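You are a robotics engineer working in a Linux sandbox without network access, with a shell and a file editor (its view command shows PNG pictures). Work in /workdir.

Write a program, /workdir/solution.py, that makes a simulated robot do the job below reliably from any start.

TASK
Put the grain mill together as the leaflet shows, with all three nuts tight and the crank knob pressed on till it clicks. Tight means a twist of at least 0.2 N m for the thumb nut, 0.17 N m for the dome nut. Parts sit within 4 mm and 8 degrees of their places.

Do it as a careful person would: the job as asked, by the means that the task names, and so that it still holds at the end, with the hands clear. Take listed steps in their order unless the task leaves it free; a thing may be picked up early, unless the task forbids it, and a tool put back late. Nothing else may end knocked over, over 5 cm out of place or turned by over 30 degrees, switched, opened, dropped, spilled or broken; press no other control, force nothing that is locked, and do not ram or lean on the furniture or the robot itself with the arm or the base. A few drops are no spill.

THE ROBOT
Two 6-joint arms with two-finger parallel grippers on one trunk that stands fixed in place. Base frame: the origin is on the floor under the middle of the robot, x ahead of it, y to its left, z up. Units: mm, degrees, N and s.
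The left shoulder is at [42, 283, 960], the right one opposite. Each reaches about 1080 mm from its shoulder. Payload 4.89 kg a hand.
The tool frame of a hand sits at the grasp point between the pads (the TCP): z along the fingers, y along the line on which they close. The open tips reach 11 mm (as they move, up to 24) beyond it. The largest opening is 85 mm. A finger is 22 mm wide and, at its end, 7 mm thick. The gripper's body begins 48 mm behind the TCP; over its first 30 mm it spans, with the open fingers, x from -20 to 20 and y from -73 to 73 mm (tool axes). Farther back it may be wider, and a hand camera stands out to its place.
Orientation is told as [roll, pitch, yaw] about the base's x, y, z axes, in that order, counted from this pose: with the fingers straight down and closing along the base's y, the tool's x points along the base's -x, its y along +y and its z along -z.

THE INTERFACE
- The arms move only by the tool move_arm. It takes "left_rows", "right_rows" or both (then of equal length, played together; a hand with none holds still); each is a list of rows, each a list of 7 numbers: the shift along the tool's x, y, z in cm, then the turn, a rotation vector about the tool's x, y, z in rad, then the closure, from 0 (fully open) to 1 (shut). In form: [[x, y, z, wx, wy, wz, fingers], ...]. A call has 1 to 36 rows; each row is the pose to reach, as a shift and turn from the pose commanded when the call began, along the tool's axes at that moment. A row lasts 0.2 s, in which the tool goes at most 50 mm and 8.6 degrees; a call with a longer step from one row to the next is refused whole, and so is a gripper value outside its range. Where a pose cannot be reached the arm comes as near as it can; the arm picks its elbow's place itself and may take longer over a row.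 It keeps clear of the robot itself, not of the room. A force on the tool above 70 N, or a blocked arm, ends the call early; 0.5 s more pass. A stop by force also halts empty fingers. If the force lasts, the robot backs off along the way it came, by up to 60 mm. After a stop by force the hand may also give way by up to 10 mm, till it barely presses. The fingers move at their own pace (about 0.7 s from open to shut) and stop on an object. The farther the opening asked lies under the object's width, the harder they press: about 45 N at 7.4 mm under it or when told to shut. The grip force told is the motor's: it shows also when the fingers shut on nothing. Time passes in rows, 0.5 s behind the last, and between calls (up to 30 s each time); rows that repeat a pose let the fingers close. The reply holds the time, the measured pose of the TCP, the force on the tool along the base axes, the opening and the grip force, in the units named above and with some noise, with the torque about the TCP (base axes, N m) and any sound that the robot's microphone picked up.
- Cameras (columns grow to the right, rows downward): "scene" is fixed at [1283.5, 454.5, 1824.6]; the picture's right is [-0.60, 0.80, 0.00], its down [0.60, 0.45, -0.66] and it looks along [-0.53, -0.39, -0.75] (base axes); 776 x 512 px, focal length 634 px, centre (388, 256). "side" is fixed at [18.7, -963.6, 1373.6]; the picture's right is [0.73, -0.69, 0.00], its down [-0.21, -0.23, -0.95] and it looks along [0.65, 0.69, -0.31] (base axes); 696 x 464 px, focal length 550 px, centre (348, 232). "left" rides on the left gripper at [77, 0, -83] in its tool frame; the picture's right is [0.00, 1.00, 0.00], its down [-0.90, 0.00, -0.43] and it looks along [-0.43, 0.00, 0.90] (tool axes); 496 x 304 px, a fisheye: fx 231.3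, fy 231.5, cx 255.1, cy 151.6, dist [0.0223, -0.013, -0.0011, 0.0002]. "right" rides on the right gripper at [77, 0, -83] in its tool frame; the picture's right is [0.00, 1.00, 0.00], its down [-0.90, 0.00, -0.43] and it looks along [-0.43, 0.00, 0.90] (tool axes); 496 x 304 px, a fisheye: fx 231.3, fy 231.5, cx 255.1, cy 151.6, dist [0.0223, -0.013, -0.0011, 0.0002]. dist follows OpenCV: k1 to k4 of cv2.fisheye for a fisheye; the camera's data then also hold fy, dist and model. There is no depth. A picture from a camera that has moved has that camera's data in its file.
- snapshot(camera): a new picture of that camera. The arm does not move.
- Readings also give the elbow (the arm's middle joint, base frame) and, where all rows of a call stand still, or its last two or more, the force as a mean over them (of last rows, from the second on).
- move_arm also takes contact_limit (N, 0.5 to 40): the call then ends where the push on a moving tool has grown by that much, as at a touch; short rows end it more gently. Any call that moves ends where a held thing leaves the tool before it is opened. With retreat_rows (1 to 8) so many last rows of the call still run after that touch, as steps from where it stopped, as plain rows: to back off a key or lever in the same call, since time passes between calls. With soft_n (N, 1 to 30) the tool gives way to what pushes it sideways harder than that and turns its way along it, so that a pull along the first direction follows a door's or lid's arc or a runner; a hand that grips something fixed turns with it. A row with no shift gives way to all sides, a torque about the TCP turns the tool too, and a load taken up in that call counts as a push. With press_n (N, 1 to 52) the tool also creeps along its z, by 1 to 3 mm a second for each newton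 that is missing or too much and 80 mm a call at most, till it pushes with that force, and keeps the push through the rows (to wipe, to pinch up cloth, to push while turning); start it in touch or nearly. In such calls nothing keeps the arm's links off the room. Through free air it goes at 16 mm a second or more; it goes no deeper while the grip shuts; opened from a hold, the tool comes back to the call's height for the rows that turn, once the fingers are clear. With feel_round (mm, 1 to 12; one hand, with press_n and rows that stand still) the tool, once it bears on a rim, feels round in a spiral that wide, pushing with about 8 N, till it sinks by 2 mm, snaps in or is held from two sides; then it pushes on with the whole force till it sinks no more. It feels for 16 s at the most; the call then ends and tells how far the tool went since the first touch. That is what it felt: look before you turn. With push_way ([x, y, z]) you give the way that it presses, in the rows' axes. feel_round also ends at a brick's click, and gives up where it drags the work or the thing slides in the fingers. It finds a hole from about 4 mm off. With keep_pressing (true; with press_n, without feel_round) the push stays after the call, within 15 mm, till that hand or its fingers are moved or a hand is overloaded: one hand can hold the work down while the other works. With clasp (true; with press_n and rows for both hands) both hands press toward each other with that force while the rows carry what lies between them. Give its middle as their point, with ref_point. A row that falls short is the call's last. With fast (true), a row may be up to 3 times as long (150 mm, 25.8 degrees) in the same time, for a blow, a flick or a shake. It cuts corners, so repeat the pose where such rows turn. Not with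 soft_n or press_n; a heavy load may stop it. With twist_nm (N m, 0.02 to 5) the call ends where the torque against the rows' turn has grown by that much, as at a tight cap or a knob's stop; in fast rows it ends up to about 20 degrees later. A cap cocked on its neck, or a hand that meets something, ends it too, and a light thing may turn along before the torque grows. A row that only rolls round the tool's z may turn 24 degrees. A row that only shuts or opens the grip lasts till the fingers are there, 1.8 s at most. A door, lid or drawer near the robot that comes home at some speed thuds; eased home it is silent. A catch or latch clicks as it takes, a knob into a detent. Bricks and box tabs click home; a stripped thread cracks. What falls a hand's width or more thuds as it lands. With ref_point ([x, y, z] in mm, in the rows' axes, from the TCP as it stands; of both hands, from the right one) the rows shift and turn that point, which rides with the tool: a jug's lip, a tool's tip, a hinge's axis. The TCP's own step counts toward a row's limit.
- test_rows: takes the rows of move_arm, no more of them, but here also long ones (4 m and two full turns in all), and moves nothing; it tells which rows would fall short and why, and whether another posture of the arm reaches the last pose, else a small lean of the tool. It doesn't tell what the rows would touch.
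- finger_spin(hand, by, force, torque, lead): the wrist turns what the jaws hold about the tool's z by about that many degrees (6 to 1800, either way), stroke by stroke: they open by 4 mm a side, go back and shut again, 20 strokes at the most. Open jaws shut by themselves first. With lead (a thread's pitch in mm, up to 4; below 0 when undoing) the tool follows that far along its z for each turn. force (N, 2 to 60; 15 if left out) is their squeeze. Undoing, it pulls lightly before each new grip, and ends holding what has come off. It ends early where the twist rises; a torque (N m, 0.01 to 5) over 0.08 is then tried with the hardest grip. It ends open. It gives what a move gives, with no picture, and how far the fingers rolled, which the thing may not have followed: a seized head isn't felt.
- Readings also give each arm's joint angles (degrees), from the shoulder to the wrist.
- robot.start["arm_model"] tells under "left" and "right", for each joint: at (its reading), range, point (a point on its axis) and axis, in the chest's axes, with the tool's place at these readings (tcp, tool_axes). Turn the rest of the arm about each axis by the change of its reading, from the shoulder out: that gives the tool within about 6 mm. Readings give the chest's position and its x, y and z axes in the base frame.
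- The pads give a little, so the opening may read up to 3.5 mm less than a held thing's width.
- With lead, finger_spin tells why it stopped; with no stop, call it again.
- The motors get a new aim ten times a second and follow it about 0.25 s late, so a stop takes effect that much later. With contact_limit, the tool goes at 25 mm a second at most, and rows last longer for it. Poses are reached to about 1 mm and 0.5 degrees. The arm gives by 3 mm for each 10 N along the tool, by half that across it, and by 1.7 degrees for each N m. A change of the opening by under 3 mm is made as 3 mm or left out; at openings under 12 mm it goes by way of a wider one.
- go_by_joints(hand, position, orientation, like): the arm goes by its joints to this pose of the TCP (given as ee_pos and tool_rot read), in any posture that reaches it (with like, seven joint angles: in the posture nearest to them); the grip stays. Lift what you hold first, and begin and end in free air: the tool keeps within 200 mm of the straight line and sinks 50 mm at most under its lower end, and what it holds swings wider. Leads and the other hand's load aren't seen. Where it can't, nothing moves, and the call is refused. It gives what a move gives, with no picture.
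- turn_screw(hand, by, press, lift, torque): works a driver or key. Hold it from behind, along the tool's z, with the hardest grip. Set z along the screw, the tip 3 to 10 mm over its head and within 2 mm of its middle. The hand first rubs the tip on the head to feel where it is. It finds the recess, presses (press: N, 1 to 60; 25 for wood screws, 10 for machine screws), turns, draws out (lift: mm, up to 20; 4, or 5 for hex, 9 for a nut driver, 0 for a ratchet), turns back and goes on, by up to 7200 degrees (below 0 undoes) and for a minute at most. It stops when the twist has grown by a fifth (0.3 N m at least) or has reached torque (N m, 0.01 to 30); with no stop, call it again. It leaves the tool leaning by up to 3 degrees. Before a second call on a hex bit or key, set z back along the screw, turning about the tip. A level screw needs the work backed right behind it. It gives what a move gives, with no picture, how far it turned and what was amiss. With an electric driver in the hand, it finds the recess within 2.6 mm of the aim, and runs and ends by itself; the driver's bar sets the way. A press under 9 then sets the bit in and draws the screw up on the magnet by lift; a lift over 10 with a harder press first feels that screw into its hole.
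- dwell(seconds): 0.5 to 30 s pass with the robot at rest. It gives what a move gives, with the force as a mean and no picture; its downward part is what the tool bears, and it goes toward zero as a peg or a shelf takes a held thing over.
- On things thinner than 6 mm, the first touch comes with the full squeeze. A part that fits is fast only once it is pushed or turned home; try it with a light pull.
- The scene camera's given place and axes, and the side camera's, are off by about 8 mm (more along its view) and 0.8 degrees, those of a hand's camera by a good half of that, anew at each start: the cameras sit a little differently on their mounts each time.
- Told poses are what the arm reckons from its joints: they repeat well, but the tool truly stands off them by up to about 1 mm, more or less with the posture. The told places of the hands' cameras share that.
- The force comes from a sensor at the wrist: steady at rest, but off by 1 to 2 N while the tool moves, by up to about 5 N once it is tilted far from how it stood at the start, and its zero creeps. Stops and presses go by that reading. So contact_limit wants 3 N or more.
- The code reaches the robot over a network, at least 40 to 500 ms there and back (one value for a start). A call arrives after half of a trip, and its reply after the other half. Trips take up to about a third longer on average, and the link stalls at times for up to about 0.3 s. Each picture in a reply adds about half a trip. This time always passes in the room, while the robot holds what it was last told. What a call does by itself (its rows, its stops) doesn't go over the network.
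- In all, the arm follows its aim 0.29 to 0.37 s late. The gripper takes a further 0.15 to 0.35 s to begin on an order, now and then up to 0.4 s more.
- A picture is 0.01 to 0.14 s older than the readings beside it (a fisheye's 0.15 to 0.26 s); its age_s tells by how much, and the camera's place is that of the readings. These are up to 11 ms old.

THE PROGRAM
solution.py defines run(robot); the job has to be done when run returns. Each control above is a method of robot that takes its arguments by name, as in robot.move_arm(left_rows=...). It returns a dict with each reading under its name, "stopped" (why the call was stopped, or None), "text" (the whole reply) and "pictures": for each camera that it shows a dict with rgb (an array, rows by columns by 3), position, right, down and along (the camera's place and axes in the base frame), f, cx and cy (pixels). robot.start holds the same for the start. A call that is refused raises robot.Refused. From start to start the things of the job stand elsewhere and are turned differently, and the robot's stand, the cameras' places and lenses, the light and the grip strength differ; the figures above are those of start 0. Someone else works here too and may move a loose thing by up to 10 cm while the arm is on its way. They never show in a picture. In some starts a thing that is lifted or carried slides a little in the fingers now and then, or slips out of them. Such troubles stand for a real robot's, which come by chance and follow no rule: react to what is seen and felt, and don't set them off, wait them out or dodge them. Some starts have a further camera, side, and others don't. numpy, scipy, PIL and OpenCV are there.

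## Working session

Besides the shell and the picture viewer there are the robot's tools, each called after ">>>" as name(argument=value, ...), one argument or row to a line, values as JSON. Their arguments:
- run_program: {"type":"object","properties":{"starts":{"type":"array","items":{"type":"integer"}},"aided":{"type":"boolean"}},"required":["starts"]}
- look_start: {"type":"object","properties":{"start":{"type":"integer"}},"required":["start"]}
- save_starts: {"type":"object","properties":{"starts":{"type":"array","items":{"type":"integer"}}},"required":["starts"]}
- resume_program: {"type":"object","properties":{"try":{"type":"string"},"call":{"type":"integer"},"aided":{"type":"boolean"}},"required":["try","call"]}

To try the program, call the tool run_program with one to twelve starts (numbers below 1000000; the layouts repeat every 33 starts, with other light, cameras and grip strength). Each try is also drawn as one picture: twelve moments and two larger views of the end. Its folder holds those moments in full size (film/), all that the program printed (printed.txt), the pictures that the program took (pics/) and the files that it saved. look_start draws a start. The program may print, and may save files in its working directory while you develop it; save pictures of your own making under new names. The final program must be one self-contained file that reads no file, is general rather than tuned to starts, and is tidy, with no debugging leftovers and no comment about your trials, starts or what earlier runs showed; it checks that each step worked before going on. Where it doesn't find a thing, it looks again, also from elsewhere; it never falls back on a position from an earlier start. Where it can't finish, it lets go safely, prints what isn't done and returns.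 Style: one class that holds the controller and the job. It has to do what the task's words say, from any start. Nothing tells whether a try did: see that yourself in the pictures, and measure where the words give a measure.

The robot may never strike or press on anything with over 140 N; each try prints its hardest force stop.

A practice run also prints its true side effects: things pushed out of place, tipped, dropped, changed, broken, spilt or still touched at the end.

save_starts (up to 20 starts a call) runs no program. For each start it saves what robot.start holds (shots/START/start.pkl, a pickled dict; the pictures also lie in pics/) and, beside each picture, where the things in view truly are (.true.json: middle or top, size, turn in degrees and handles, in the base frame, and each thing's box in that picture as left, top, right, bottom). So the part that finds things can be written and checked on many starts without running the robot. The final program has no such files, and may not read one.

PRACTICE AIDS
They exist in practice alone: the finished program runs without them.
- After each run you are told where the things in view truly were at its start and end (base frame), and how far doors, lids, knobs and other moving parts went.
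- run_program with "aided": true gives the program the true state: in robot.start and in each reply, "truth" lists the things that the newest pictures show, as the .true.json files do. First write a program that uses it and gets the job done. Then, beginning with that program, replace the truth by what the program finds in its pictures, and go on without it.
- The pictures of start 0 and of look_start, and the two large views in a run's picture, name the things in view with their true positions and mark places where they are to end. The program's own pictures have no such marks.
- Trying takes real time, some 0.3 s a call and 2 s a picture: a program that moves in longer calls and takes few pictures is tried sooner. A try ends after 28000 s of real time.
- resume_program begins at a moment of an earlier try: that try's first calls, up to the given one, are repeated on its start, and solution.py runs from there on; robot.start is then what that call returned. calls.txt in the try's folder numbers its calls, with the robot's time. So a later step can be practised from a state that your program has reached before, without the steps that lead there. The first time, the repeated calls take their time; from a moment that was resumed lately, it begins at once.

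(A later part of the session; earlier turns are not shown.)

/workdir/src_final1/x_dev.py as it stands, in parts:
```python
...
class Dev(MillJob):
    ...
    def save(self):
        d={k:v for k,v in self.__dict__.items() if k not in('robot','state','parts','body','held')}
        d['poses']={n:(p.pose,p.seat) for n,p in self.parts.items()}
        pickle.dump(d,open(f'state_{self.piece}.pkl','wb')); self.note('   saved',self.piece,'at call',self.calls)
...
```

View /workdir/runs/043_start434/film.png

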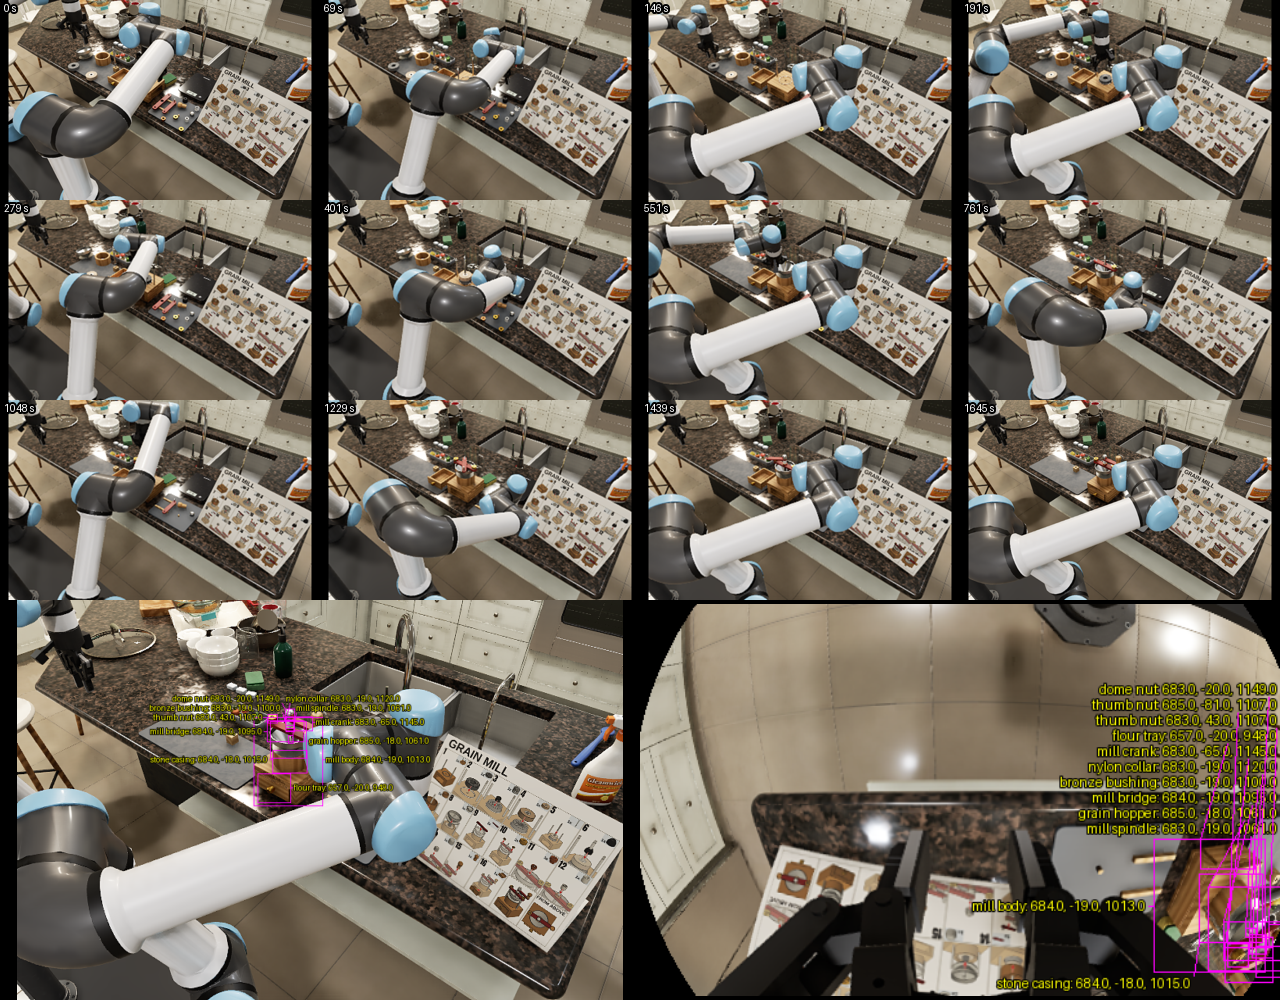

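```bash
cd /workdir && ls runs/043_start434/pics | tail -24; tail -45 runs/043_start434/calls.txt | tr '\n' ';'; cat runs/043_start434/pics/$(ls runs/043_start434/pics | grep json | tail -1) | head -40; cat runs/043_start434/printed.txt
```

```text
677_right.json
677_right.png
680_left.json
680_left.png
682_left.json
682_left.png
684_left.json
684_left.png
688_left.json
688_left.png
690_left.json
690_left.png
699_left.json
699_left.png
701_left.json
701_left.png
708_left.json
708_left.png
711_left.json
711_left.png
713_left.json
713_left.png
715_left.json
715_left.png
618 1526.8 s snapshot;619 1530.8 s move_arm;620 1530.9 s snapshot;621 1538.9 s move_arm;622 1539.1 s snapshot;623 1542.6 s move_arm;624 1542.7 s snapshot;625 1546.7 s move_arm;626 1550.5 s move_arm;627 1550.6 s snapshot;628 1555.4 s move_arm;629 1555.5 s snapshot;630 1559.7 s move_arm;631 1559.8 s snapshot;632 1562.9 s move_arm;633 1564.6 s move_arm;634 1567.3 s move_arm;635 1567.5 s snapshot;636 1574.5 s move_arm;637 1574.6 s snapshot;638 1577.6 s move_arm;639 1581.3 s move_arm;640 1583.2 s move_arm;641 1586.3 s move_arm;642 1591.2 s move_arm;643 1593.0 s move_arm;644 1595.8 s move_arm;645 1596.0 s snapshot;646 1599.5 s move_arm;647 1599.6 s snapshot;648 1605.2 s move_arm;649 1608.5 s move_arm;650 1613.5 s move_arm;651 1616.6 s move_arm;652 1618.5 s move_arm;653 1621.9 s move_arm;654 1622.0 s snapshot;655 1627.4 s move_arm;656 1630.2 s move_arm;657 1630.3 s snapshot;658 1633.6 s move_arm;659 1633.7 s snapshot;660 1637.2 s move_arm;661 1637.3 s snapshot;662 1644.9 s move_arm;{"position": [621.3, 91.0, 1280.3], "right": [0.8645, 0.5028, -0.0035], "down": [0.3545, -0.6047, 0.7132], "along": [0.3565, -0.6177, -0.701], "f": 231.3, "cx": 255.1, "cy": 151.6, "fy": 231.5, "dist": [0.0223, -0.013, -0.0011, 0.0002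], "model": "fisheye", "age_s": 0.232}the spring has slid in the fingers
the dome nut slipped out of the fingers
The mill is put together.
```

```bash
cd /workdir && cat src/h_job.py src/z_final.py
```

```text
    # ------------------------------------------------------------ nuts

    def upright_hand(self, point):
        return max(SIDE, key=lambda hand: reach_margin(hand, (point + 50 * UP, DOWN)))

    def hover_over(self, hand, part, opening, roll):
        """Brings an upright hand over a round part of the mill; gives the middle of the part's foot."""
        self.closure[hand] = closure_for(opening)
        self.travel({hand: upright(hand, part.pose[0] + (part.kind.height + 12) * UP, part.kind.width, roll)}, rest=3)
        views = [self.look(hand)]
        self.measure_mill(views)
        return np.append(self.measure(part, views, FIRM).pose[0][:2], part.pose[0][2])

    def straighten_spindle(self):
        """Pinches the spindle's tip from two ways, which brings it over the mill's middle if it leans."""
        tip = point_of(self.body.pose, (0, 0, 227))
        hand = self.upright_hand(tip)
        self.park(OTHER[hand])
        self.closure[hand] = closure_for(44)
        self.travel({hand: upright(hand, tip, 6, -45)})
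        for angle in (90, 0):
            self.set_jaws([hand], 0)
            self.set_jaws([hand], 44)
            self.roll(hand, angle, 22)

    def come_onto(self, hand, nut, roll=-155):
        """Sets the open fingers round a nut."""
        foot = self.hover_over(hand, nut, nut.kind.width + 9, roll)
        grip = upright(hand, foot + 4 * UP, nut.kind.width, roll)
        self.glide({hand: (np.append(grip[0][:2], self.aim[hand][0][2]), grip[1])}, 10)
        self.glide({hand: grip}, 4, contact_limit=8)
        if self.miss(hand, grip) > 4:
            raise Trouble(f"the fingers did not get round the {nut.name}")

    def stroke(self, hand, nut, angle, step, twist):
        """Takes a new grip on a nut and turns it; tells whether the twist was reached."""
        wide = closure_for(nut.kind.width + 9)
        back = -155 - self.wrist(hand)
        rows = [[0, 0, 0, 0, 0, np.radians(each), wide] for each in np.linspace(0, back, int(abs(back) / 23) + 2)]
        self.closure[hand] = 1.0
        self.command("move_arm", **{hand + "_rows": rows + [rows[-1], rows[-1][:6] + [1.0]]})
        self.track_aim(hand)
        if abs(self.opening(hand) - nut.kind.width) > 3.5:
            raise Trouble(f"the {nut.name} is not between the fingers")
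        thread, start = THREADS[nut.name], self.wrist(hand)
        stopped = self.roll(hand, angle, step, thread.pitch, twist_nm=twist)
        height = nut.seat[0][2] - thread.pitch * (self.wrist(hand) - start) / 360
        self.seat(nut, placed(*nut.seat[0][:2], max(height, thread.home)))
        return "torque" in (stopped or "")

    def run_down(self, hand, nut):
        """Spins a nut down its thread till it bears."""
        thread = THREADS[nut.name]
        for _ in range(int(360 / 315 * (nut.seat[0][2] - thread.home) / thread.pitch) + 4):
            if self.stroke(hand, nut, 315, 22, 0.16) and nut.seat[0][2] < thread.home + 1.5:
                break
        self.seat(nut, placed(*nut.seat[0][:2], thread.home))

    def touch_top(self, hand, top, opening):
        """Brings the fingertips from straight above onto a point; tells how high over it they touch."""
        self.set_jaws([hand], opening)
        self.glide({hand: (top + (tip_reach(opening) + 7) * UP, self.aim[hand][1])}, 10)
        if not self.shift(hand, -13 * UP, 1.3, contact_limit=4):
            raise Trouble("the fingertips touched nothing")
        return self.pose(hand)[0][2] - tip_reach(opening) - top[2]

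    def press_tight(self, hand, nut):
        """Turns a nut on a little with the fingertips pressing on its top; gives the greatest twist felt."""
        thread, felt = THREADS[nut.name], 0
        top = np.append(self.aim[hand][0][:2], nut.pose[0][2] + thread.bearing)
        self.set_jaws([hand], nut.kind.width + 9)
        self.glide({hand: (top + 38 * UP, self.aim[hand][1])}, 8)
        self.roll(hand, -20 - self.wrist(hand), 22)
        self.command("dwell", seconds=0.5)
        idle = self.state[hand + "_moment"][2]
        self.touch_top(hand, top, thread.opening)
        self.press(hand, 50, 6, keep_pressing=True)
        for _ in range(4):
            if felt < thread.twist:
                self.roll(hand, 9, 2.5, press_n=50, keep_pressing=True)
                felt = max(felt, self.state[hand + "_moment"][2] - idle)
        self.shift(hand, 20 * UP, 6)
        self.track_aim(hand)
        return felt

    def tighten(self, hand, nut):
        """Twists a nut tight from above, as a grip on its sides slips too early."""
        thread, felt = THREADS[nut.name], 0
        for _ in range(4):
            felt = max(felt, self.press_tight(hand, nut))
            if felt > thread.twist:
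                return
        if felt < thread.tight:
            raise Trouble(f"the {nut.name} is not tight")

    def screw_on(self, name, tighten):
        """Runs a thumb nut down, and tightens it if that is asked."""
        nut = self.parts[name]
        hand = self.upright_hand(nut.pose[0])
        self.park(OTHER[hand])
        self.come_onto(hand, nut)
        self.run_down(hand, nut)
        if tighten:
            self.tighten(hand, nut)
        self.let_go(hand)

    def block_crank(self, hand):
        """Puts shut fingers into the crank's way, so that the spindle cannot turn along; gives where it will rest."""
        bearings = SIDE[hand] * 110 + np.arange(-45.0, 46, 5)
        matrices = rot_z(bearings) @ rot_y(45) @ rot_z(180) @ DOWN
        poses = self.body.pose[0] + apply(rot_z(bearings), vec(86, 0, 203)) - tip_reach(0) * matrices[:, :, 2], matrices
        free = abs(wrap(bearings - yaw_of(self.parts["crank"].pose[1]))) > 30
        score = self.rate(hand, poses, (0,), self.blocks(), 40, free) - abs(bearings - SIDE[hand] * 110) / 30
        if score.max() == -np.inf:
            raise Trouble("the crank cannot be held")
        self.closure[hand] = 1.0
        self.travel({hand: (poses[0][score.argmax()], matrices[score.argmax()])})
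        return bearings[score.argmax()] + 17

    def turn_crank_to(self, yaw):
        """Counts the crank, and the knob if it is on, as pointing so in the mill's frame."""
        crank, knob = self.parts["crank"], self.parts["knob"]
        self.seat(crank, placed(*crank.seat[0], yaw))
        if knob.seat is not None:
            self.seat(knob, compose(crank.seat, placed(PIN, 0, 8)))

    def find_crank(self):
        crank, nut = self.parts["crank"], self.parts["dome nut"]
        views = self.inspect(self.nearest_hand(nut.pose[0]), [nut.pose[0]] * 2, 190, without=["dome nut"])
        self.measure_mill(views)
        self.measure_spin(crank, views, range(0, 360, 6))
        self.turn_crank_to(yaw_of(crank.seat[1]))

    def screw_on_dome_nut(self):
        nut = self.parts["dome nut"]
        hand = self.upright_hand(nut.pose[0])
        self.find_crank()
        self.park(hand)
        rest = self.block_crank(OTHER[hand])
        self.come_onto(hand, nut)
        self.run_down(hand, nut)
        self.tighten(hand, nut)
        self.let_go(hand)
        self.turn_crank_to(rest - yaw_of(self.body.pose[1]))
        self.park(OTHER[hand])
        self.find_crank()

    # ------------------------------------------------------------ crank, knob and tray

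    def press_knob(self):
        """Presses the knob onto its pin till it clicks."""
        knob = self.parts["knob"]
        hand = self.upright_hand(knob.pose[0])
        self.park(OTHER[hand])
        top = self.hover_over(hand, knob, 40, 0) + knob.kind.height * UP
        height = self.touch_top(hand, top, 0)
        clicked = False
        for force in (28, 42):
            if not clicked:
                self.press(hand, force, 10)
                clicked = "heard" in self.state["text"]
        self.shift(hand, 14 * UP, 8)
        self.track_aim(hand)
        if not clicked and min(height, self.touch_top(hand, top, 0)) > -1.3:
            raise Trouble("the knob did not click")
        self.seat(knob, compose(self.parts["crank"].seat, placed(PIN, 0, 8)))
        self.closure[hand] = closure_for(40)

    def set_crank(self):
        """Turns the crank by its nut till it points as the leaflet shows."""
        nut = self.parts["dome nut"]
        for left in (4, 3, 2, 1, 0):
            self.find_crank()
            off = yaw_of(self.parts["crank"].seat[1])
            if abs(off) < (3.5 if left else 7):
                return
            if left:
                hand = self.upright_hand(nut.pose[0])
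                self.park(OTHER[hand])
                self.come_onto(hand, nut, -off / 2)
                self.set_jaws([hand], 0)
                self.roll(hand, off, 8)
                self.let_go(hand)
                self.turn_crank_to(0)
                self.shift(hand, 50 * UP)
        self.undone.append("the crank does not point as in the leaflet")

    def slide_tray_in(self):
        """Takes the tray by a wall and slides it into the body, that wall's corner first, as far as the fingers allow."""
        tray = self.parts["tray"]
        self.look_at(self.body)
        hand = self.pick(tray)
        side = np.sign(inverse(self.held[hand].pose)[0][0])
        corner = side * 48, 76.8, 0

        def holding(across, depth, up, yaw):
            """The tool pose with that corner so far outward and inward from its place at the body's face."""
            place = compose(self.body.pose, placed(side * (48 + across), depth - 75, 12 + up, side * yaw))
            return self.holding_at(hand, compose(place, inverse(placed(*corner))))

        def move(across, depth, up, yaw, pace, **options):
            """Goes there; tells how deep in the corner is then."""
            self.glide({hand: holding(across, depth, up, yaw)}, pace, **options)
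            return seen_from(self.body.pose, point_of(self.held_pose(hand), corner))[1] + 75

        for _ in range(3):
            self.travel({hand: holding(-6, -16, 0, 9)}, rest=3)
            self.look(hand)
            for up in (0, 2.5, -2.5, 5, -5, 7.5):
                move(-6, -7, up, 9, 8)
                if move(-6, 10, up, 9, 1.5, contact_limit=5) < 6:
                    continue
                move(2, 10, up, 9, 3, contact_limit=6)
                move(2, 22, up, 4, 1.5, contact_limit=6)
                if any(move(0, 66, up / 2, 0, 2.5, contact_limit=limit) > least for limit, least in ((6, 55), (6, 45), (8, 32))):
                    self.release(hand)
                    self.seat(tray, placed(0, seen_from(self.body.pose, tray.pose[0])[1], 10))
                    return
                move(0, 8, up, 7, 4)
            move(-6, -16, 0, 9, 8)
        raise Trouble("the tray does not go into the body")

    def measure_tray(self):
        """Tells by sight how far the tray stands out of its home."""
        tray = self.parts["tray"]
        found = self.measure(tray, self.look_at(tray), (2, 6, 2, 4, 4, 3), spread=5)
        if found.score < 0.2:
            tray.seat, tray.pose, tray.lost_at = None, None, tray.pose[0]
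            raise Trouble("the tray is not in the body")
        self.seat(tray, placed(0, min(seen_from(self.body.pose, found.pose[0])[1], TRAY_HOME), 10))
        return TRAY_HOME - tray.seat[0][1]

    def push_tray_home(self):
        """Pushes the tray in by its knob with shut fingertips, till it stops."""
        tray, inward = self.parts["tray"], self.body.pose[1][:, 1]
        matrices = np.array([self.body.pose[1] @ rot_z(-90) @ rot_y(45) @ rot_z(spin) @ DOWN for spin in (0, 180)])
        poses = point_of(tray.pose, (0, -105, 13)) - tip_reach(0) * matrices[:, :, 2], matrices
        scores = {hand: self.rate(hand, poses, (0,), self.blocks(), 40) - np.linalg.norm(self.aim[hand][0] - poses[0][0]) / 200
                  for hand in SIDE}
        hand = max(SIDE, key=lambda hand: scores[hand].max())
        self.park(OTHER[hand])
        self.closure[hand] = 1.0
        start = poses[0][scores[hand].argmax()], matrices[scores[hand].argmax()]
        self.travel({hand: start})
        home = start[0] + (19.7 + TRAY_HOME - tray.seat[0][1]) * inward
        self.glide({hand: (home - 9 * inward, start[1])}, 4, contact_limit=6)
        for limit in (6, 8, 8):
            stopped = self.glide({hand: (home + 7 * inward, start[1])}, 1.3, contact_limit=limit)
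            short = (home - self.pose(hand)[0]) @ inward
            if short < 2.5:
                break
        self.shift(hand, -25 * inward, 10)
        self.seat(tray, placed(0, TRAY_HOME - max(short, 0), 10))
        self.closure[hand] = closure_for(40)
        if short > 2.5 or not stopped:
            raise Trouble("the tray did not come home")

    # ------------------------------------------------------------ the job

    def attempt(self, action, *arguments):
        """Does a piece of the job, starting it afresh with clear hands when anything at all goes wrong."""
        deadline = self.state["time_s"] + 900
        for left in range(5, -1, -1):
            try:
                if self.mill_lost:
                    self.find_mill_again()
                return action(*arguments)
            except Exception as trouble:
                print(trouble)
                self.come_clear()
                if not left or self.state["time_s"] > deadline:
                    raise Trouble(str(trouble)) from trouble

    def come_clear(self):
        for hand in SIDE:
            for _ in range(2):
                try:
                    self.let_go(hand)
                    self.park(hand)
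                    break
                except (Trouble, self.robot.Refused) as trouble:
                    print(trouble)

    def mount_part(self, name):
        """Puts a part in, unless it is in already, and checks that it sits."""
        part = self.parts[name]
        if part.seat is None:
            self.put_in(name)
        if name == "crank":
            self.seat(part, (part.seat[0], rot_z(yaw_of(part.seat[1])) @ rot_y(6)))
        views, seen = self.check_seat(part)
        if name == "runner stone":
            self.measure_spin(part, views, range(0, 90, 9), (vec(0, 0, 22), 9))
        if name == "knob":
            self.seat(part, placed(*seen_from(self.body.pose, seen[0])[:2], part.seat[0][2]))

    def mount_bridge(self):
        if self.parts["bridge"].seat is None:
            self.straighten_spindle()
        self.mount_part("bridge")

    def mount_thumb_nut(self, name, tighten):
        self.mount_part(name)
        self.screw_on(name, tighten)
        self.check_seat(self.parts[name])

    def mount_dome_nut(self):
        self.mount_part("dome nut")
        self.screw_on_dome_nut()
        self.check_seat(self.parts["dome nut"])

    def mount_knob(self):
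        over = point_of(self.parts["crank"].pose, (PIN, 0, 92)), DOWN
        if max(reach_margin(hand, over) for hand in SIDE) < 8:
            self.set_crank()
        self.mount_part("knob")
        self.press_knob()

    def mount_tray(self):
        if self.parts["tray"].seat is None:
            self.slide_tray_in()
        self.measure_tray()
        self.push_tray_home()
        if self.measure_tray() > 3.5:
            raise Trouble("the tray is not home")

    def pieces(self):
        """The job in the leaflet's order: what each piece does, and how."""
        def mount(*names):
            return [(f"fit the {name}", self.mount_part, name) for name in names]

        return [("find the parts", self.take_stock), ("find the body's opening", self.find_front),
                ("set the body right", self.site_mill),
                *mount("bed stone", "spring", "runner stone", "spindle", "feed cone", "casing", "hopper"),
                ("fit the bridge", self.mount_bridge),
                ("run the first thumb nut down", self.mount_thumb_nut, "first thumb nut", False),
                ("tighten the second thumb nut", self.mount_thumb_nut, "second thumb nut", True),
                ("tighten the first thumb nut", self.mount_thumb_nut, "first thumb nut", True),
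                *mount("bushing", "collar", "crank"),
                ("tighten the dome nut", self.mount_dome_nut), ("press the knob on", self.mount_knob),
                ("set the crank", self.set_crank), ("slide the tray in", self.mount_tray),
                ("check the crank", self.set_crank)]

    def run(self):
        pieces = self.pieces()
        try:
            while pieces:
                self.attempt(*pieces[0][1:])
                pieces.pop(0)
        except Trouble:
            self.undone += [piece[0] for piece in pieces]
        self.come_clear()
        print("Not done: " + "; ".join(self.undone) if self.undone else "The mill is put together.")


def run(robot):
    MillJob(robot).run()
```

```bash
cd /workdir && cat > sheet_end.py <<'E'
import sys,glob,os
from PIL import Image,ImageDraw
runs=sorted(glob.glob('runs/%s_start*'%sys.argv[1]))
W,H=496,304
for part in range(0,len(runs),6):
    sub=runs[part:part+6]
    im=Image.new('RGB',(W*3,H*4))
    for i,r in enumerate(sub):
        ps=sorted(glob.glob(r+'/pics/*.png'),key=lambda p:int(os.path.basename(p).split('_')[0]))
        for j,p in enumerate([ps[-3],ps[-1]]):
            a=Image.open(p).convert('RGB').resize((W,H))
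            ImageDraw.Draw(a).text((4,4),r[-3:]+' '+os.path.basename(p),fill=(255,255,0))
            im.paste(a,((i%3)*W,((i//3)*2+j)*H))
    im.save('end_%s_%d.png'%(sys.argv[1],part//6))
E
python3 sheet_end.py 043; ls end_043*
```

```text
end_043_0.png
end_043_1.png
```

View /workdir/end_043_0.png

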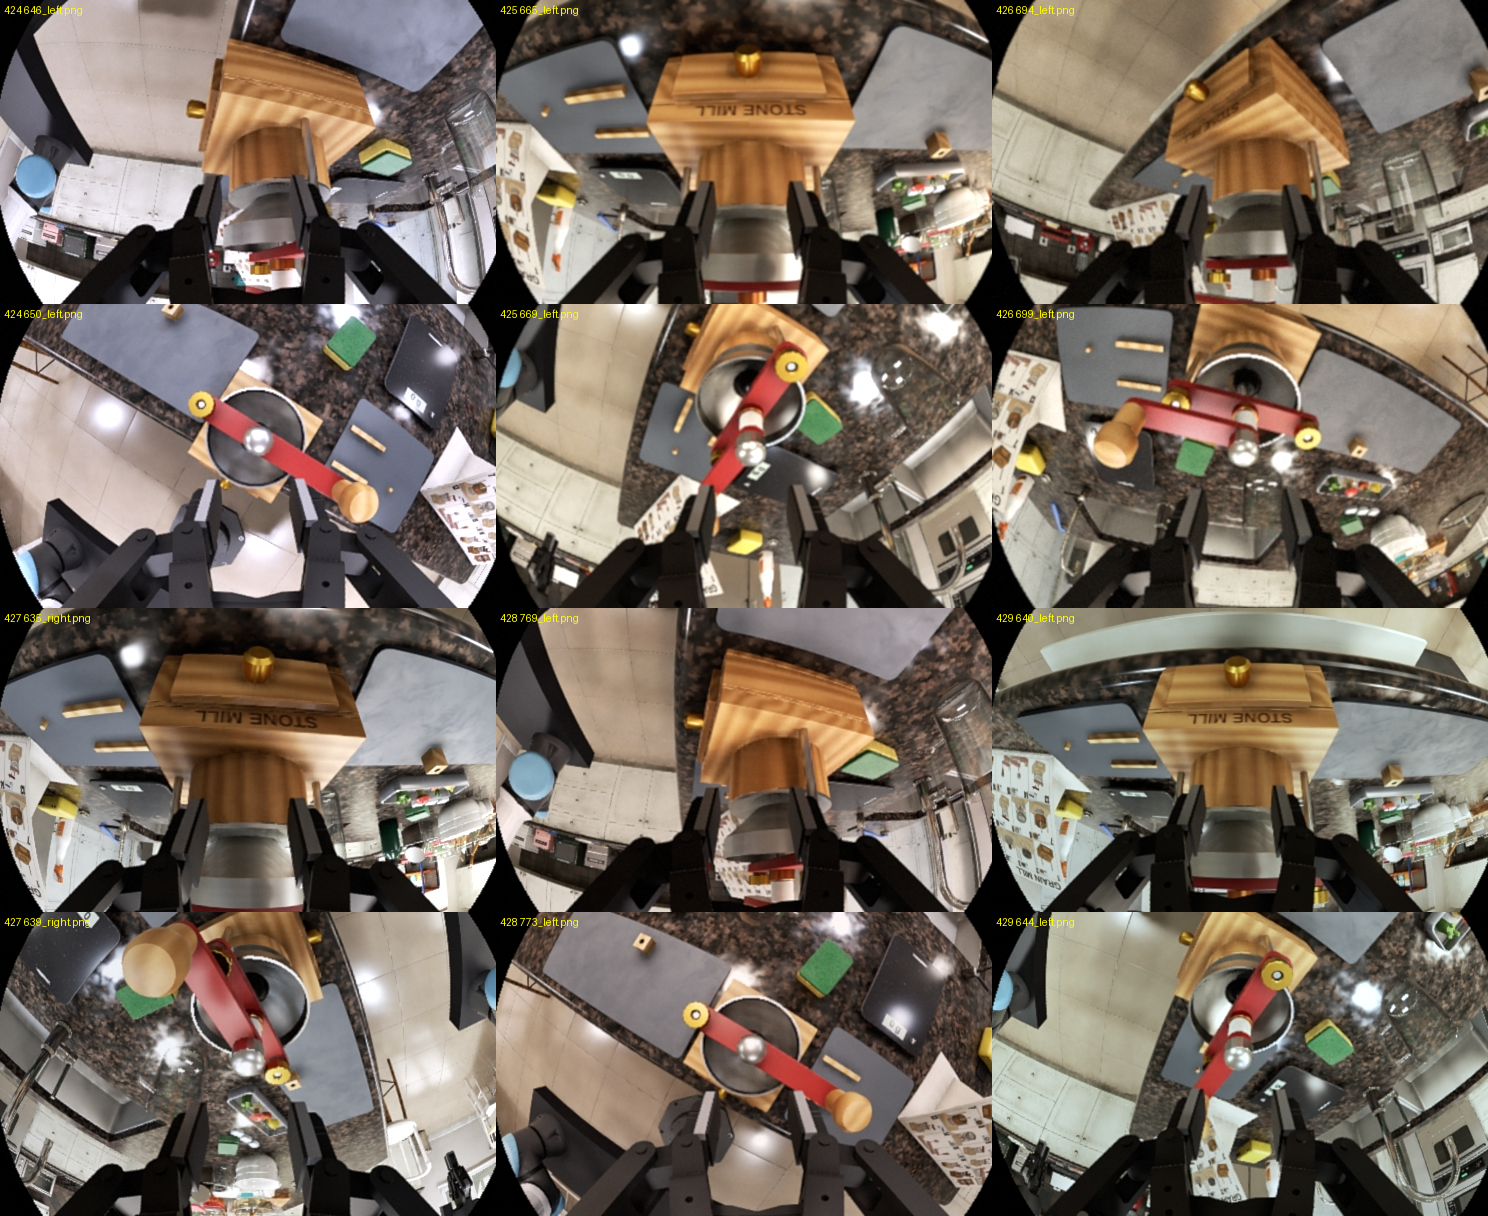

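View /workdir/end_043_1.png

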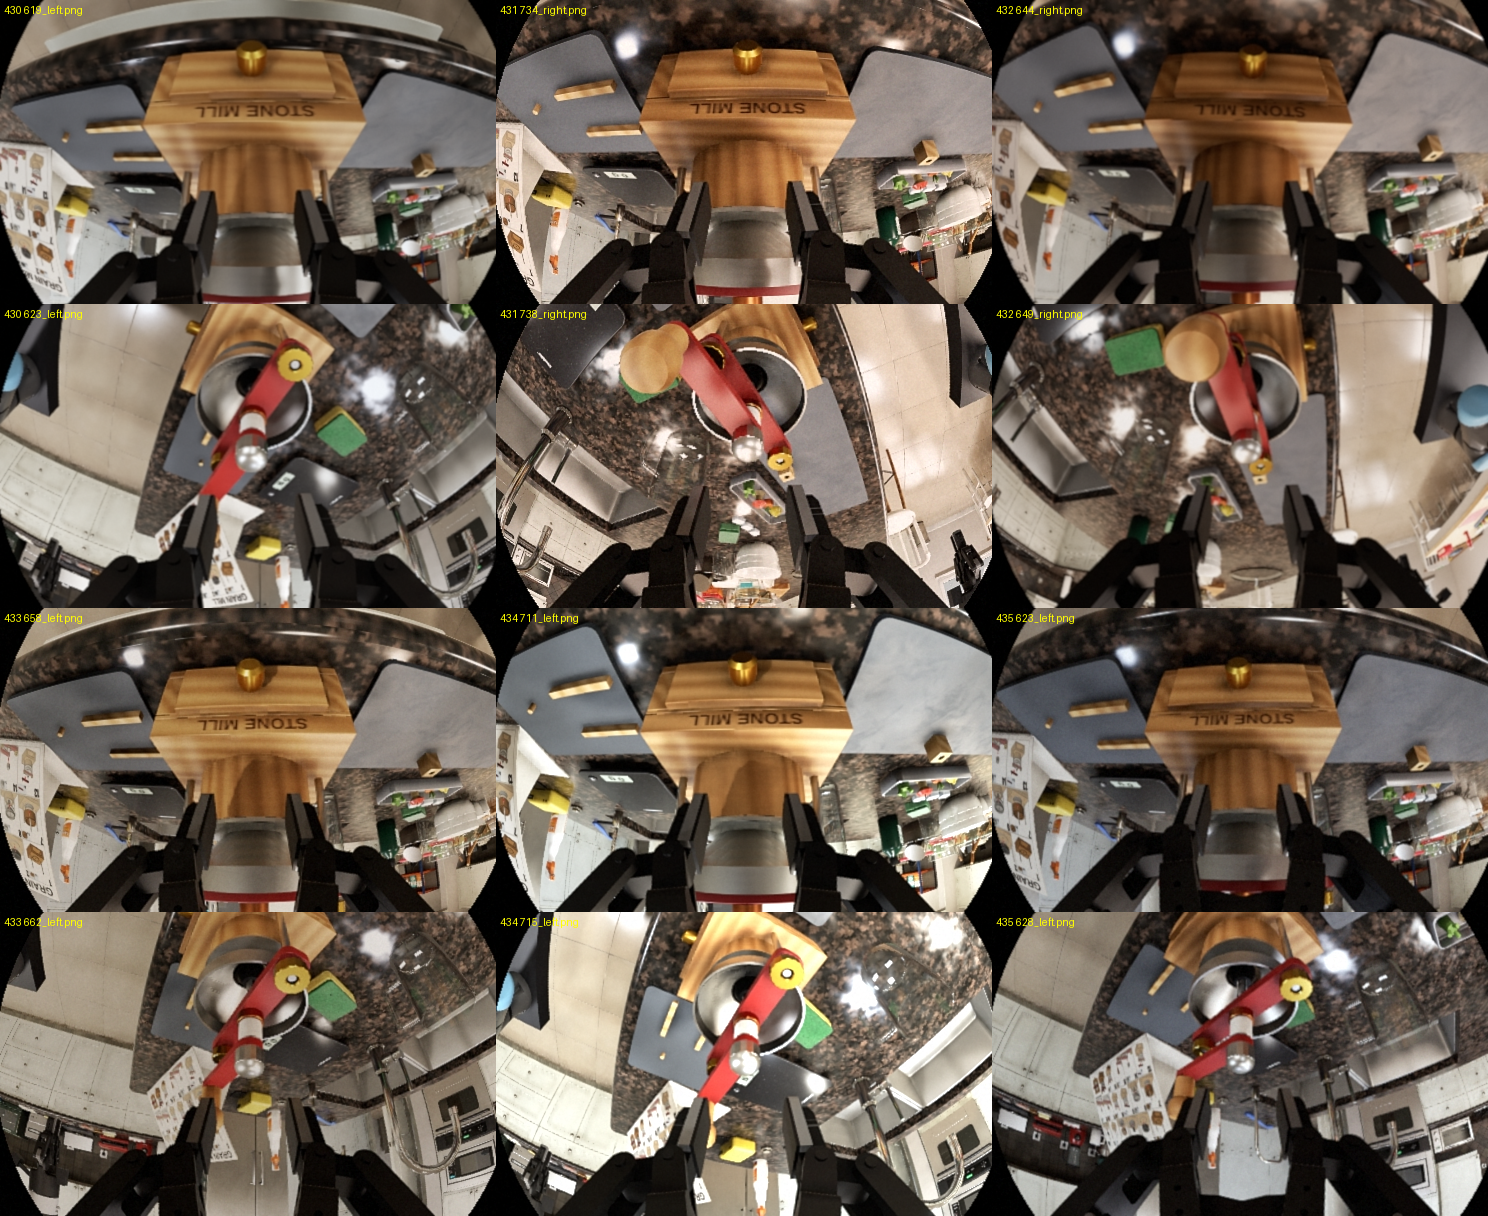

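```bash
cd /workdir && python3 - <<'E'
import glob,os
from PIL import Image,ImageDraw
W,H=496,304
im=Image.new('RGB',(W*3,H*2))
for i,s in enumerate([425,429,430,433,434,435]):
    r='runs/043_start%d'%s
    ps=sorted(glob.glob(r+'/pics/*.png'),key=lambda p:int(os.path.basename(p).split('_')[0]))
    a=Image.open(ps[-2]).convert('RGB').resize((W,H))
    ImageDraw.Draw(a).text((4,4),r[-3:]+' '+os.path.basename(ps[-2]),fill=(255,255,0))
    im.paste(a,((i%3)*W,(i//3)*H))
im.save('end_043_k.png')
E
grep -n "force\|70" runs/043_start434/printed.txt; sed -n 1,700p runs/043_start434/calls.txt | awk '{printf "%s:%s:%s ",$1,$2,substr($4,1,2)}' | fold -w 200 | head -60
```

```text
1:2.7:mo 2:2.8:sn 3:3.0:sn 4:6.4:mo 5:6.5:sn 6:6.7:sn 7:10.1:mo 8:10.2:sn 9:10.4:sn 10:13.8:mo 11:13.9:sn 12:14.1:sn 13:17.4:mo 14:17.6:sn 15:17.8:sn 16:21.1:mo 17:21.3:sn 18:21.5:sn 19:54.2:mo 20:57.
5:mo 21:57.6:sn 22:61.6:mo 23:61.7:sn 24:65.2:mo 25:65.3:sn 26:68.9:mo 27:69.0:sn 28:100.7:mo 29:103.2:mo 30:103.3:sn 31:107.7:mo 32:111.2:mo 33:113.1:mo 34:116.0:mo 35:116.2:sn 36:116.4:sn 37:120.8:m
o 38:121.0:sn 39:121.2:sn 40:126.6:mo 41:129.2:mo 42:130.9:mo 43:134.2:mo 44:136.9:mo 45:137.1:sn 46:140.7:mo 47:140.8:sn 48:145.8:mo 49:145.9:sn 50:150.8:mo 51:150.9:sn 52:156.9:mo 53:157.0:sn 54:160
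.1:mo 55:162.4:mo 56:164.5:mo 57:169.8:mo 58:170.0:sn 59:174.0:mo 60:174.2:sn 61:176.1:mo 62:179.6:mo 63:181.2:mo 64:184.8:mo 65:185.0:sn 66:191.4:mo 67:191.6:sn 68:196.3:mo 69:201.1:mo 70:201.2:sn 71
:207.6:mo 72:207.7:sn 73:213.8:mo 74:213.9:sn 75:217.0:mo 76:218.5:mo 77:220.6:mo 78:224.1:mo 79:224.3:sn 80:228.3:mo 81:228.4:sn 82:233.6:mo 83:239.2:mo 84:240.5:mo 85:245.4:mo 86:250.2:mo 87:250.3:s
n 88:256.7:mo 89:256.8:sn 90:265.1:mo 91:265.2:sn 92:268.2:mo 93:269.8:mo 94:271.9:mo 95:275.8:mo 96:275.9:sn 97:279.4:mo 98:279.6:sn 99:284.1:mo 100:285.2:mo 101:286.7:mo 102:291.2:mo 103:291.3:sn 10
4:296.7:mo 105:296.8:sn 106:302.0:mo 107:305.3:mo 108:305.5:sn 109:310.2:mo 110:310.3:sn 111:314.6:mo 112:314.7:sn 113:317.7:mo 114:320.0:mo 115:322.2:mo 116:326.6:mo 117:326.7:sn 118:330.3:mo 119:330
.4:sn 120:334.6:mo 121:336.1:mo 122:339.6:mo 123:339.7:sn 124:345.9:mo 125:346.0:sn 126:349.8:mo 127:350.0:sn 128:352.9:mo 129:353.0:sn 130:356.9:mo 131:357.0:sn 132:360.0:mo 133:361.8:mo 134:363.9:mo
 135:367.6:mo 136:367.7:sn 137:370.7:mo 138:370.8:sn 139:379.3:mo 140:380.8:mo 141:382.3:mo 142:385.3:mo 143:385.4:sn 144:389.0:mo 145:389.1:sn 146:393.2:mo 147:397.4:mo 148:397.5:sn 149:401.4:mo 150:
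401.5:sn 151:407.5:mo 152:407.7:sn 153:410.7:mo 154:412.4:mo 155:414.5:mo 156:419.7:mo 157:419.8:sn 158:422.6:mo 159:422.7:sn 160:431.2:mo 161:433.8:mo 162:435.3:mo 163:441.8:mo 164:441.9:sn 165:447.0
:mo 166:447.1:sn 167:451.5:mo 168:455.2:mo 169:455.3:sn 170:460.0:mo 171:460.1:sn 172:464.5:mo 173:464.6:sn 174:467.7:mo 175:469.2:mo 176:471.9:mo 177:472.0:sn 178:478.2:mo 179:478.3:sn 180:482.2:mo 1
81:482.3:sn 182:484.6:mo 183:492.6:mo 184:495.7:mo 185:496.8:mo 186:498.3:mo 187:502.0:mo 188:502.1:sn 189:506.5:mo 190:506.6:sn 191:512.0:mo 192:512.2:sn 193:515.1:mo 194:515.2:sn 195:518.3:mo 196:51
8.4:sn 197:521.5:mo 198:523.2:mo 199:525.9:mo 200:526.1:sn 201:532.3:mo 202:532.4:sn 203:536.9:mo 204:537.0:sn 205:539.9:mo 206:547.9:mo 207:549.4:mo 208:550.9:mo 209:553.8:mo 210:553.9:sn 211:557.4:m
o 212:557.5:sn 213:561.4:mo 214:565.8:mo 215:567.5:mo 216:569.4:mo 217:571.1:mo 218:572.9:mo 219:574.6:mo 220:575.5:mo 221:578.9:mo 222:579.0:sn 223:581.9:mo 224:582.1:sn 225:584.7:mo 226:584.8:sn 227
:587.8:mo 228:589.3:mo 229:591.5:mo 230:597.0:mo 231:597.1:sn 232:600.5:mo 233:600.6:sn 234:602.4:mo 235:609.8:mo 236:611.3:mo 237:614.1:mo 238:614.2:sn 239:617.8:mo 240:617.9:sn 241:622.0:mo 242:622.
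1:sn 243:627.4:mo 244:627.5:sn 245:634.2:mo 246:634.4:sn 247:637.4:mo 248:639.1:mo 249:641.2:mo 250:645.4:mo 251:645.5:sn 252:648.5:mo 253:648.7:sn 254:652.3:mo 255:653.6:mo 256:655.5:mo 257:656.9:mo 
258:658.8:mo 259:662.5:mo 260:662.6:sn 261:666.0:mo 262:666.1:sn 263:671.0:mo 264:671.1:sn 265:672.4:mo 266:674.9:mo 267:676.8:mo 268:680.5:mo 269:686.0:mo 270:689.7:mo 271:695.2:mo 272:698.9:mo 273:7
04.2:mo 274:707.9:mo 275:713.6:mo 276:717.3:mo 277:722.6:mo 278:726.3:mo 279:731.6:mo 280:735.6:mo 281:737.1:mo 282:739.5:mo 283:739.6:sn 284:743.3:mo 285:743.4:sn 286:747.1:mo 287:747.2:sn 288:750.3:
mo 289:750.4:sn 290:756.2:mo 291:756.4:sn 292:759.4:mo 293:761.1:mo 294:763.2:mo 295:767.4:mo 296:767.5:sn 297:770.2:mo 298:770.4:sn 299:772.0:mo 300:775.2:mo 301:776.5:mo 302:778.4:mo 303:779.7:mo 30
4:781.5:mo 305:783.9:mo 306:784.1:sn 307:787.8:mo 308:787.9:sn 309:792.3:mo 310:797.8:mo 311:797.9:sn 312:799.1:mo 313:801.7:mo 314:803.6:mo 315:807.3:mo 316:812.4:mo 317:816.1:mo 318:821.4:mo 319:825
.1:mo 320:830.4:mo 321:834.1:mo 322:839.4:mo 323:843.1:mo 324:848.4:mo 325:852.1:mo 326:857.5:mo 327:861.7:mo 328:863.2:mo 329:865.2:mo 330:867.1:mo 331:868.2:dw 332:869.9:mo 333:871.1:mo 334:873.6:mo
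 335:876.4:mo 336:877.9:mo 337:879.4:mo 338:880.9:mo 339:883.0:mo 340:885.0:mo 341:886.7:mo 342:887.8:mo 343:889.0:dw 344:890.7:mo 345:891.8:mo 346:894.4:mo 347:896.4:mo 348:897.9:mo 349:900.0:mo 350:
902.9:mo 351:903.0:sn 352:907.0:mo 353:907.1:sn 354:910.2:mo 355:910.3:sn 356:914.1:mo 357:914.2:sn 358:918.6:mo 359:924.0:mo 360:925.9:mo 361:926.0:sn 362:927.3:mo 363:929.8:mo 364:931.7:mo 365:932.6
:mo 366:934.3:mo 367:936.3:mo 368:938.4:mo 369:939.5:dw 370:941.2:mo 371:942.3:mo 372:944.9:mo 373:947.5:mo 374:949.6:mo 375:951.1:mo 376:953.2:mo 377:954.7:mo 378:957.0:mo 379:957.2:sn 380:960.8:mo 3
81:961.0:sn 382:964.6:mo 383:964.7:sn 384:967.9:mo 385:968.0:sn 386:972.3:mo 387:972.5:sn 388:975.5:mo 389:977.2:mo 390:979.3:mo 391:983.1:mo 392:983.2:sn 393:986.0:mo 394:986.1:sn 395:994.6:mo 396:99
5.7:mo 397:996.9:mo 398:998.4:mo 399:1001.9:mo 400:1002.0:sn 401:1007.5:mo 402:1007.7:sn 403:1011.7:mo 404:1011.8:sn 405:1017.3:mo 406:1020.2:mo 407:1020.4:sn 408:1025.4:mo 409:1025.5:sn 410:1029.4:mo
 411:1029.5:sn 412:1034.1:mo 413:1034.2:sn 414:1037.2:mo 415:1039.0:mo 416:1041.1:mo 417:1045.0:mo 418:1045.1:sn 419:1047.7:mo 420:1047.8:sn 421:1055.1:mo 422:1056.7:mo 423:1060.3:mo 424:1060.4:sn 425
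:1065.8:mo 426:1065.9:sn 427:1069.3:mo 428:1069.4:sn 429:1073.1:mo 430:1073.2:sn 431:1077.7:mo 432:1077.8:sn 433:1080.9:mo 434:1082.4:mo 435:1084.5:mo 436:1089.4:mo 437:1089.6:sn 438:1092.6:mo 439:109
2.7:sn 440:1097.2:mo 441:1100.5:mo 442:1106.2:mo 443:1107.9:mo 444:1109.4:mo 445:1112.0:mo 446:1112.2:sn 447:1116.7:mo 448:1116.8:sn 449:1120.5:mo 450:1120.6:sn 451:1124.1:mo 452:1124.2:sn 453:1128.4:
mo 454:1128.5:sn 455:1132.6:mo 456:1132.7:sn 457:1136.3:mo 458:1136.4:sn 459:1139.5:mo 460:1141.2:mo 461:1143.3:mo 462:1145.2:mo 463:1148.3:mo 464:1151.9:mo 465:1152.0:sn 466:1155.1:mo 467:1155.2:sn 4
68:1157.7:mo 469:1157.8:sn 470:1160.8:mo 471:1161.0:sn 472:1166.0:mo 473:1166.1:sn 474:1169.0:mo 475:1169.1:sn 476:1174.6:mo 477:1174.7:sn 478:1177.6:mo 479:1177.7:sn 480:1184.0:mo 481:1184.1:sn 482:1
187.8:mo 483:1187.9:sn 484:1191.3:mo 485:1191.4:sn 486:1196.7:mo 487:1196.8:sn 488:1203.9:mo 489:1204.1:sn 490:1207.1:mo 491:1208.8:mo 492:1211.0:mo 493:1214.5:mo 494:1219.9:mo 495:1221.4:mo 496:1225.
3:mo 497:1225.4:sn 498:1229.3:mo 499:1229.4:sn 500:1234.0:mo 501:1234.1:sn 502:1237.2:mo 503:1238.7:mo 504:1240.8:mo 505:1245.8:mo 506:1245.9:sn 507:1248.6:mo 508:1248.7:sn 509:1252.3:mo 510:1254.2:mo
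 511:1256.4:mo 512:1258.3:mo 513:1259.8:mo 514:1262.9:mo 515:1263.0:sn 516:1266.8:mo 517:1266.9:sn 518:1269.6:mo 519:1269.7:sn 520:1274.1:mo 521:1274.2:sn 522:1281.2:mo 523:1284.9:mo 524:1290.3:mo 525
:1292.4:mo 526:1292.5:sn 527:1293.8:mo 528:1296.7:mo 529:1298.6:mo 530:1302.3:mo 531:1307.6:mo 532:1311.4:mo 533:1316.9:mo 534:1320.6:mo 535:1326.2:mo 536:1329.9:mo 537:1335.1:mo 538:1338.9:mo 539:134
4.2:mo 540:1347.9:mo 541:1353.2:mo 542:1356.9:mo 543:1362.4:mo 544:1364.6:mo 545:1366.2:mo 546:1368.3:mo 547:1369.2:mo 548:1370.3:dw 549:1372.0:mo 550:1373.2:mo 551:1375.7:mo 552:1377.6:mo 553:1379.1:
mo 554:1381.2:mo 555:1385.3:mo 556:1388.1:mo 557:1388.2:sn 558:1391.7:mo 559:1391.8:sn 560:1397.4:mo 561:1397.6:sn 562:1401.2:mo 563:1401.4:sn 564:1405.2:mo 565:1405.3:sn 566:1408.2:mo 567:1408.3:sn 5
68:1412.6:mo 569:1412.8:sn 570:1417.5:mo 571:1417.6:sn 572:1420.5:mo 573:1420.6:sn 574:1423.9:mo 575:1424.0:sn 576:1429.5:mo 577:1429.6:sn 578:1433.4:mo 579:1433.5:sn 580:1438.7:mo 581:1444.6:mo 582:1
444.7:sn 583:1447.8:mo 584:1449.9:mo 585:1452.0:mo 586:1458.6:mo 587:1458.7:sn 588:1462.0:mo 589:1462.1:sn 590:1464.0:mo 591:1468.2:mo 592:1469.7:mo 593:1473.7:mo 594:1473.9:sn 595:1478.0:mo 596:1478.
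2:sn 597:1482.1:mo 598:1482.2:sn 599:1484.1:mo 600:1485.2:mo 601:1488.1:mo 602:1490.8:mo 603:1492.5:mo 604:1495.4:mo 605:1495.5:sn 606:1498.8:mo 607:1498.9:sn 608:1506.2:mo 609:1510.8:mo 610:1510.9:sn
 611:1512.1:mo 612:1515.0:mo 613:1516.8:mo 614:1521.3:mo 615:1522.6:mo 616:1524.3:mo 617:1526.7:mo 618:1526.8:sn 619:1530.8:mo 620:1530.9:sn 621:1538.9:mo 622:1539.1:sn 623:1542.6:mo 624:1542.7:sn 625
:1546.7:mo 626:1550.5:mo 627:1550.6:sn 628:1555.4:mo 629:1555.5:sn 630:1559.7:mo 631:1559.8:sn 632:1562.9:mo 633:1564.6:mo 634:1567.3:mo 635:1567.5:sn 636:1574.5:mo 637:1574.6:sn 638:1577.6:mo 639:158
1.3:mo 640:1583.2:mo 641:1586.3:mo 642:1591.2:mo 643:1593.0:mo 644:1595.8:mo 645:1596.0:sn 646:1599.5:mo 647:1599.6:sn 648:1605.2:mo 649:1608.5:mo 650:1613.5:mo 651:1616.6:mo 652:1618.5:mo 653:1621.9:
mo 654:1622.0:sn 655:1627.4:mo 656:1630.2:mo 657:1630.3:sn 658:1633.6:mo 659:1633.7:sn 660:1637.2:mo 661:1637.3:sn 662:1644.9:mo 
```

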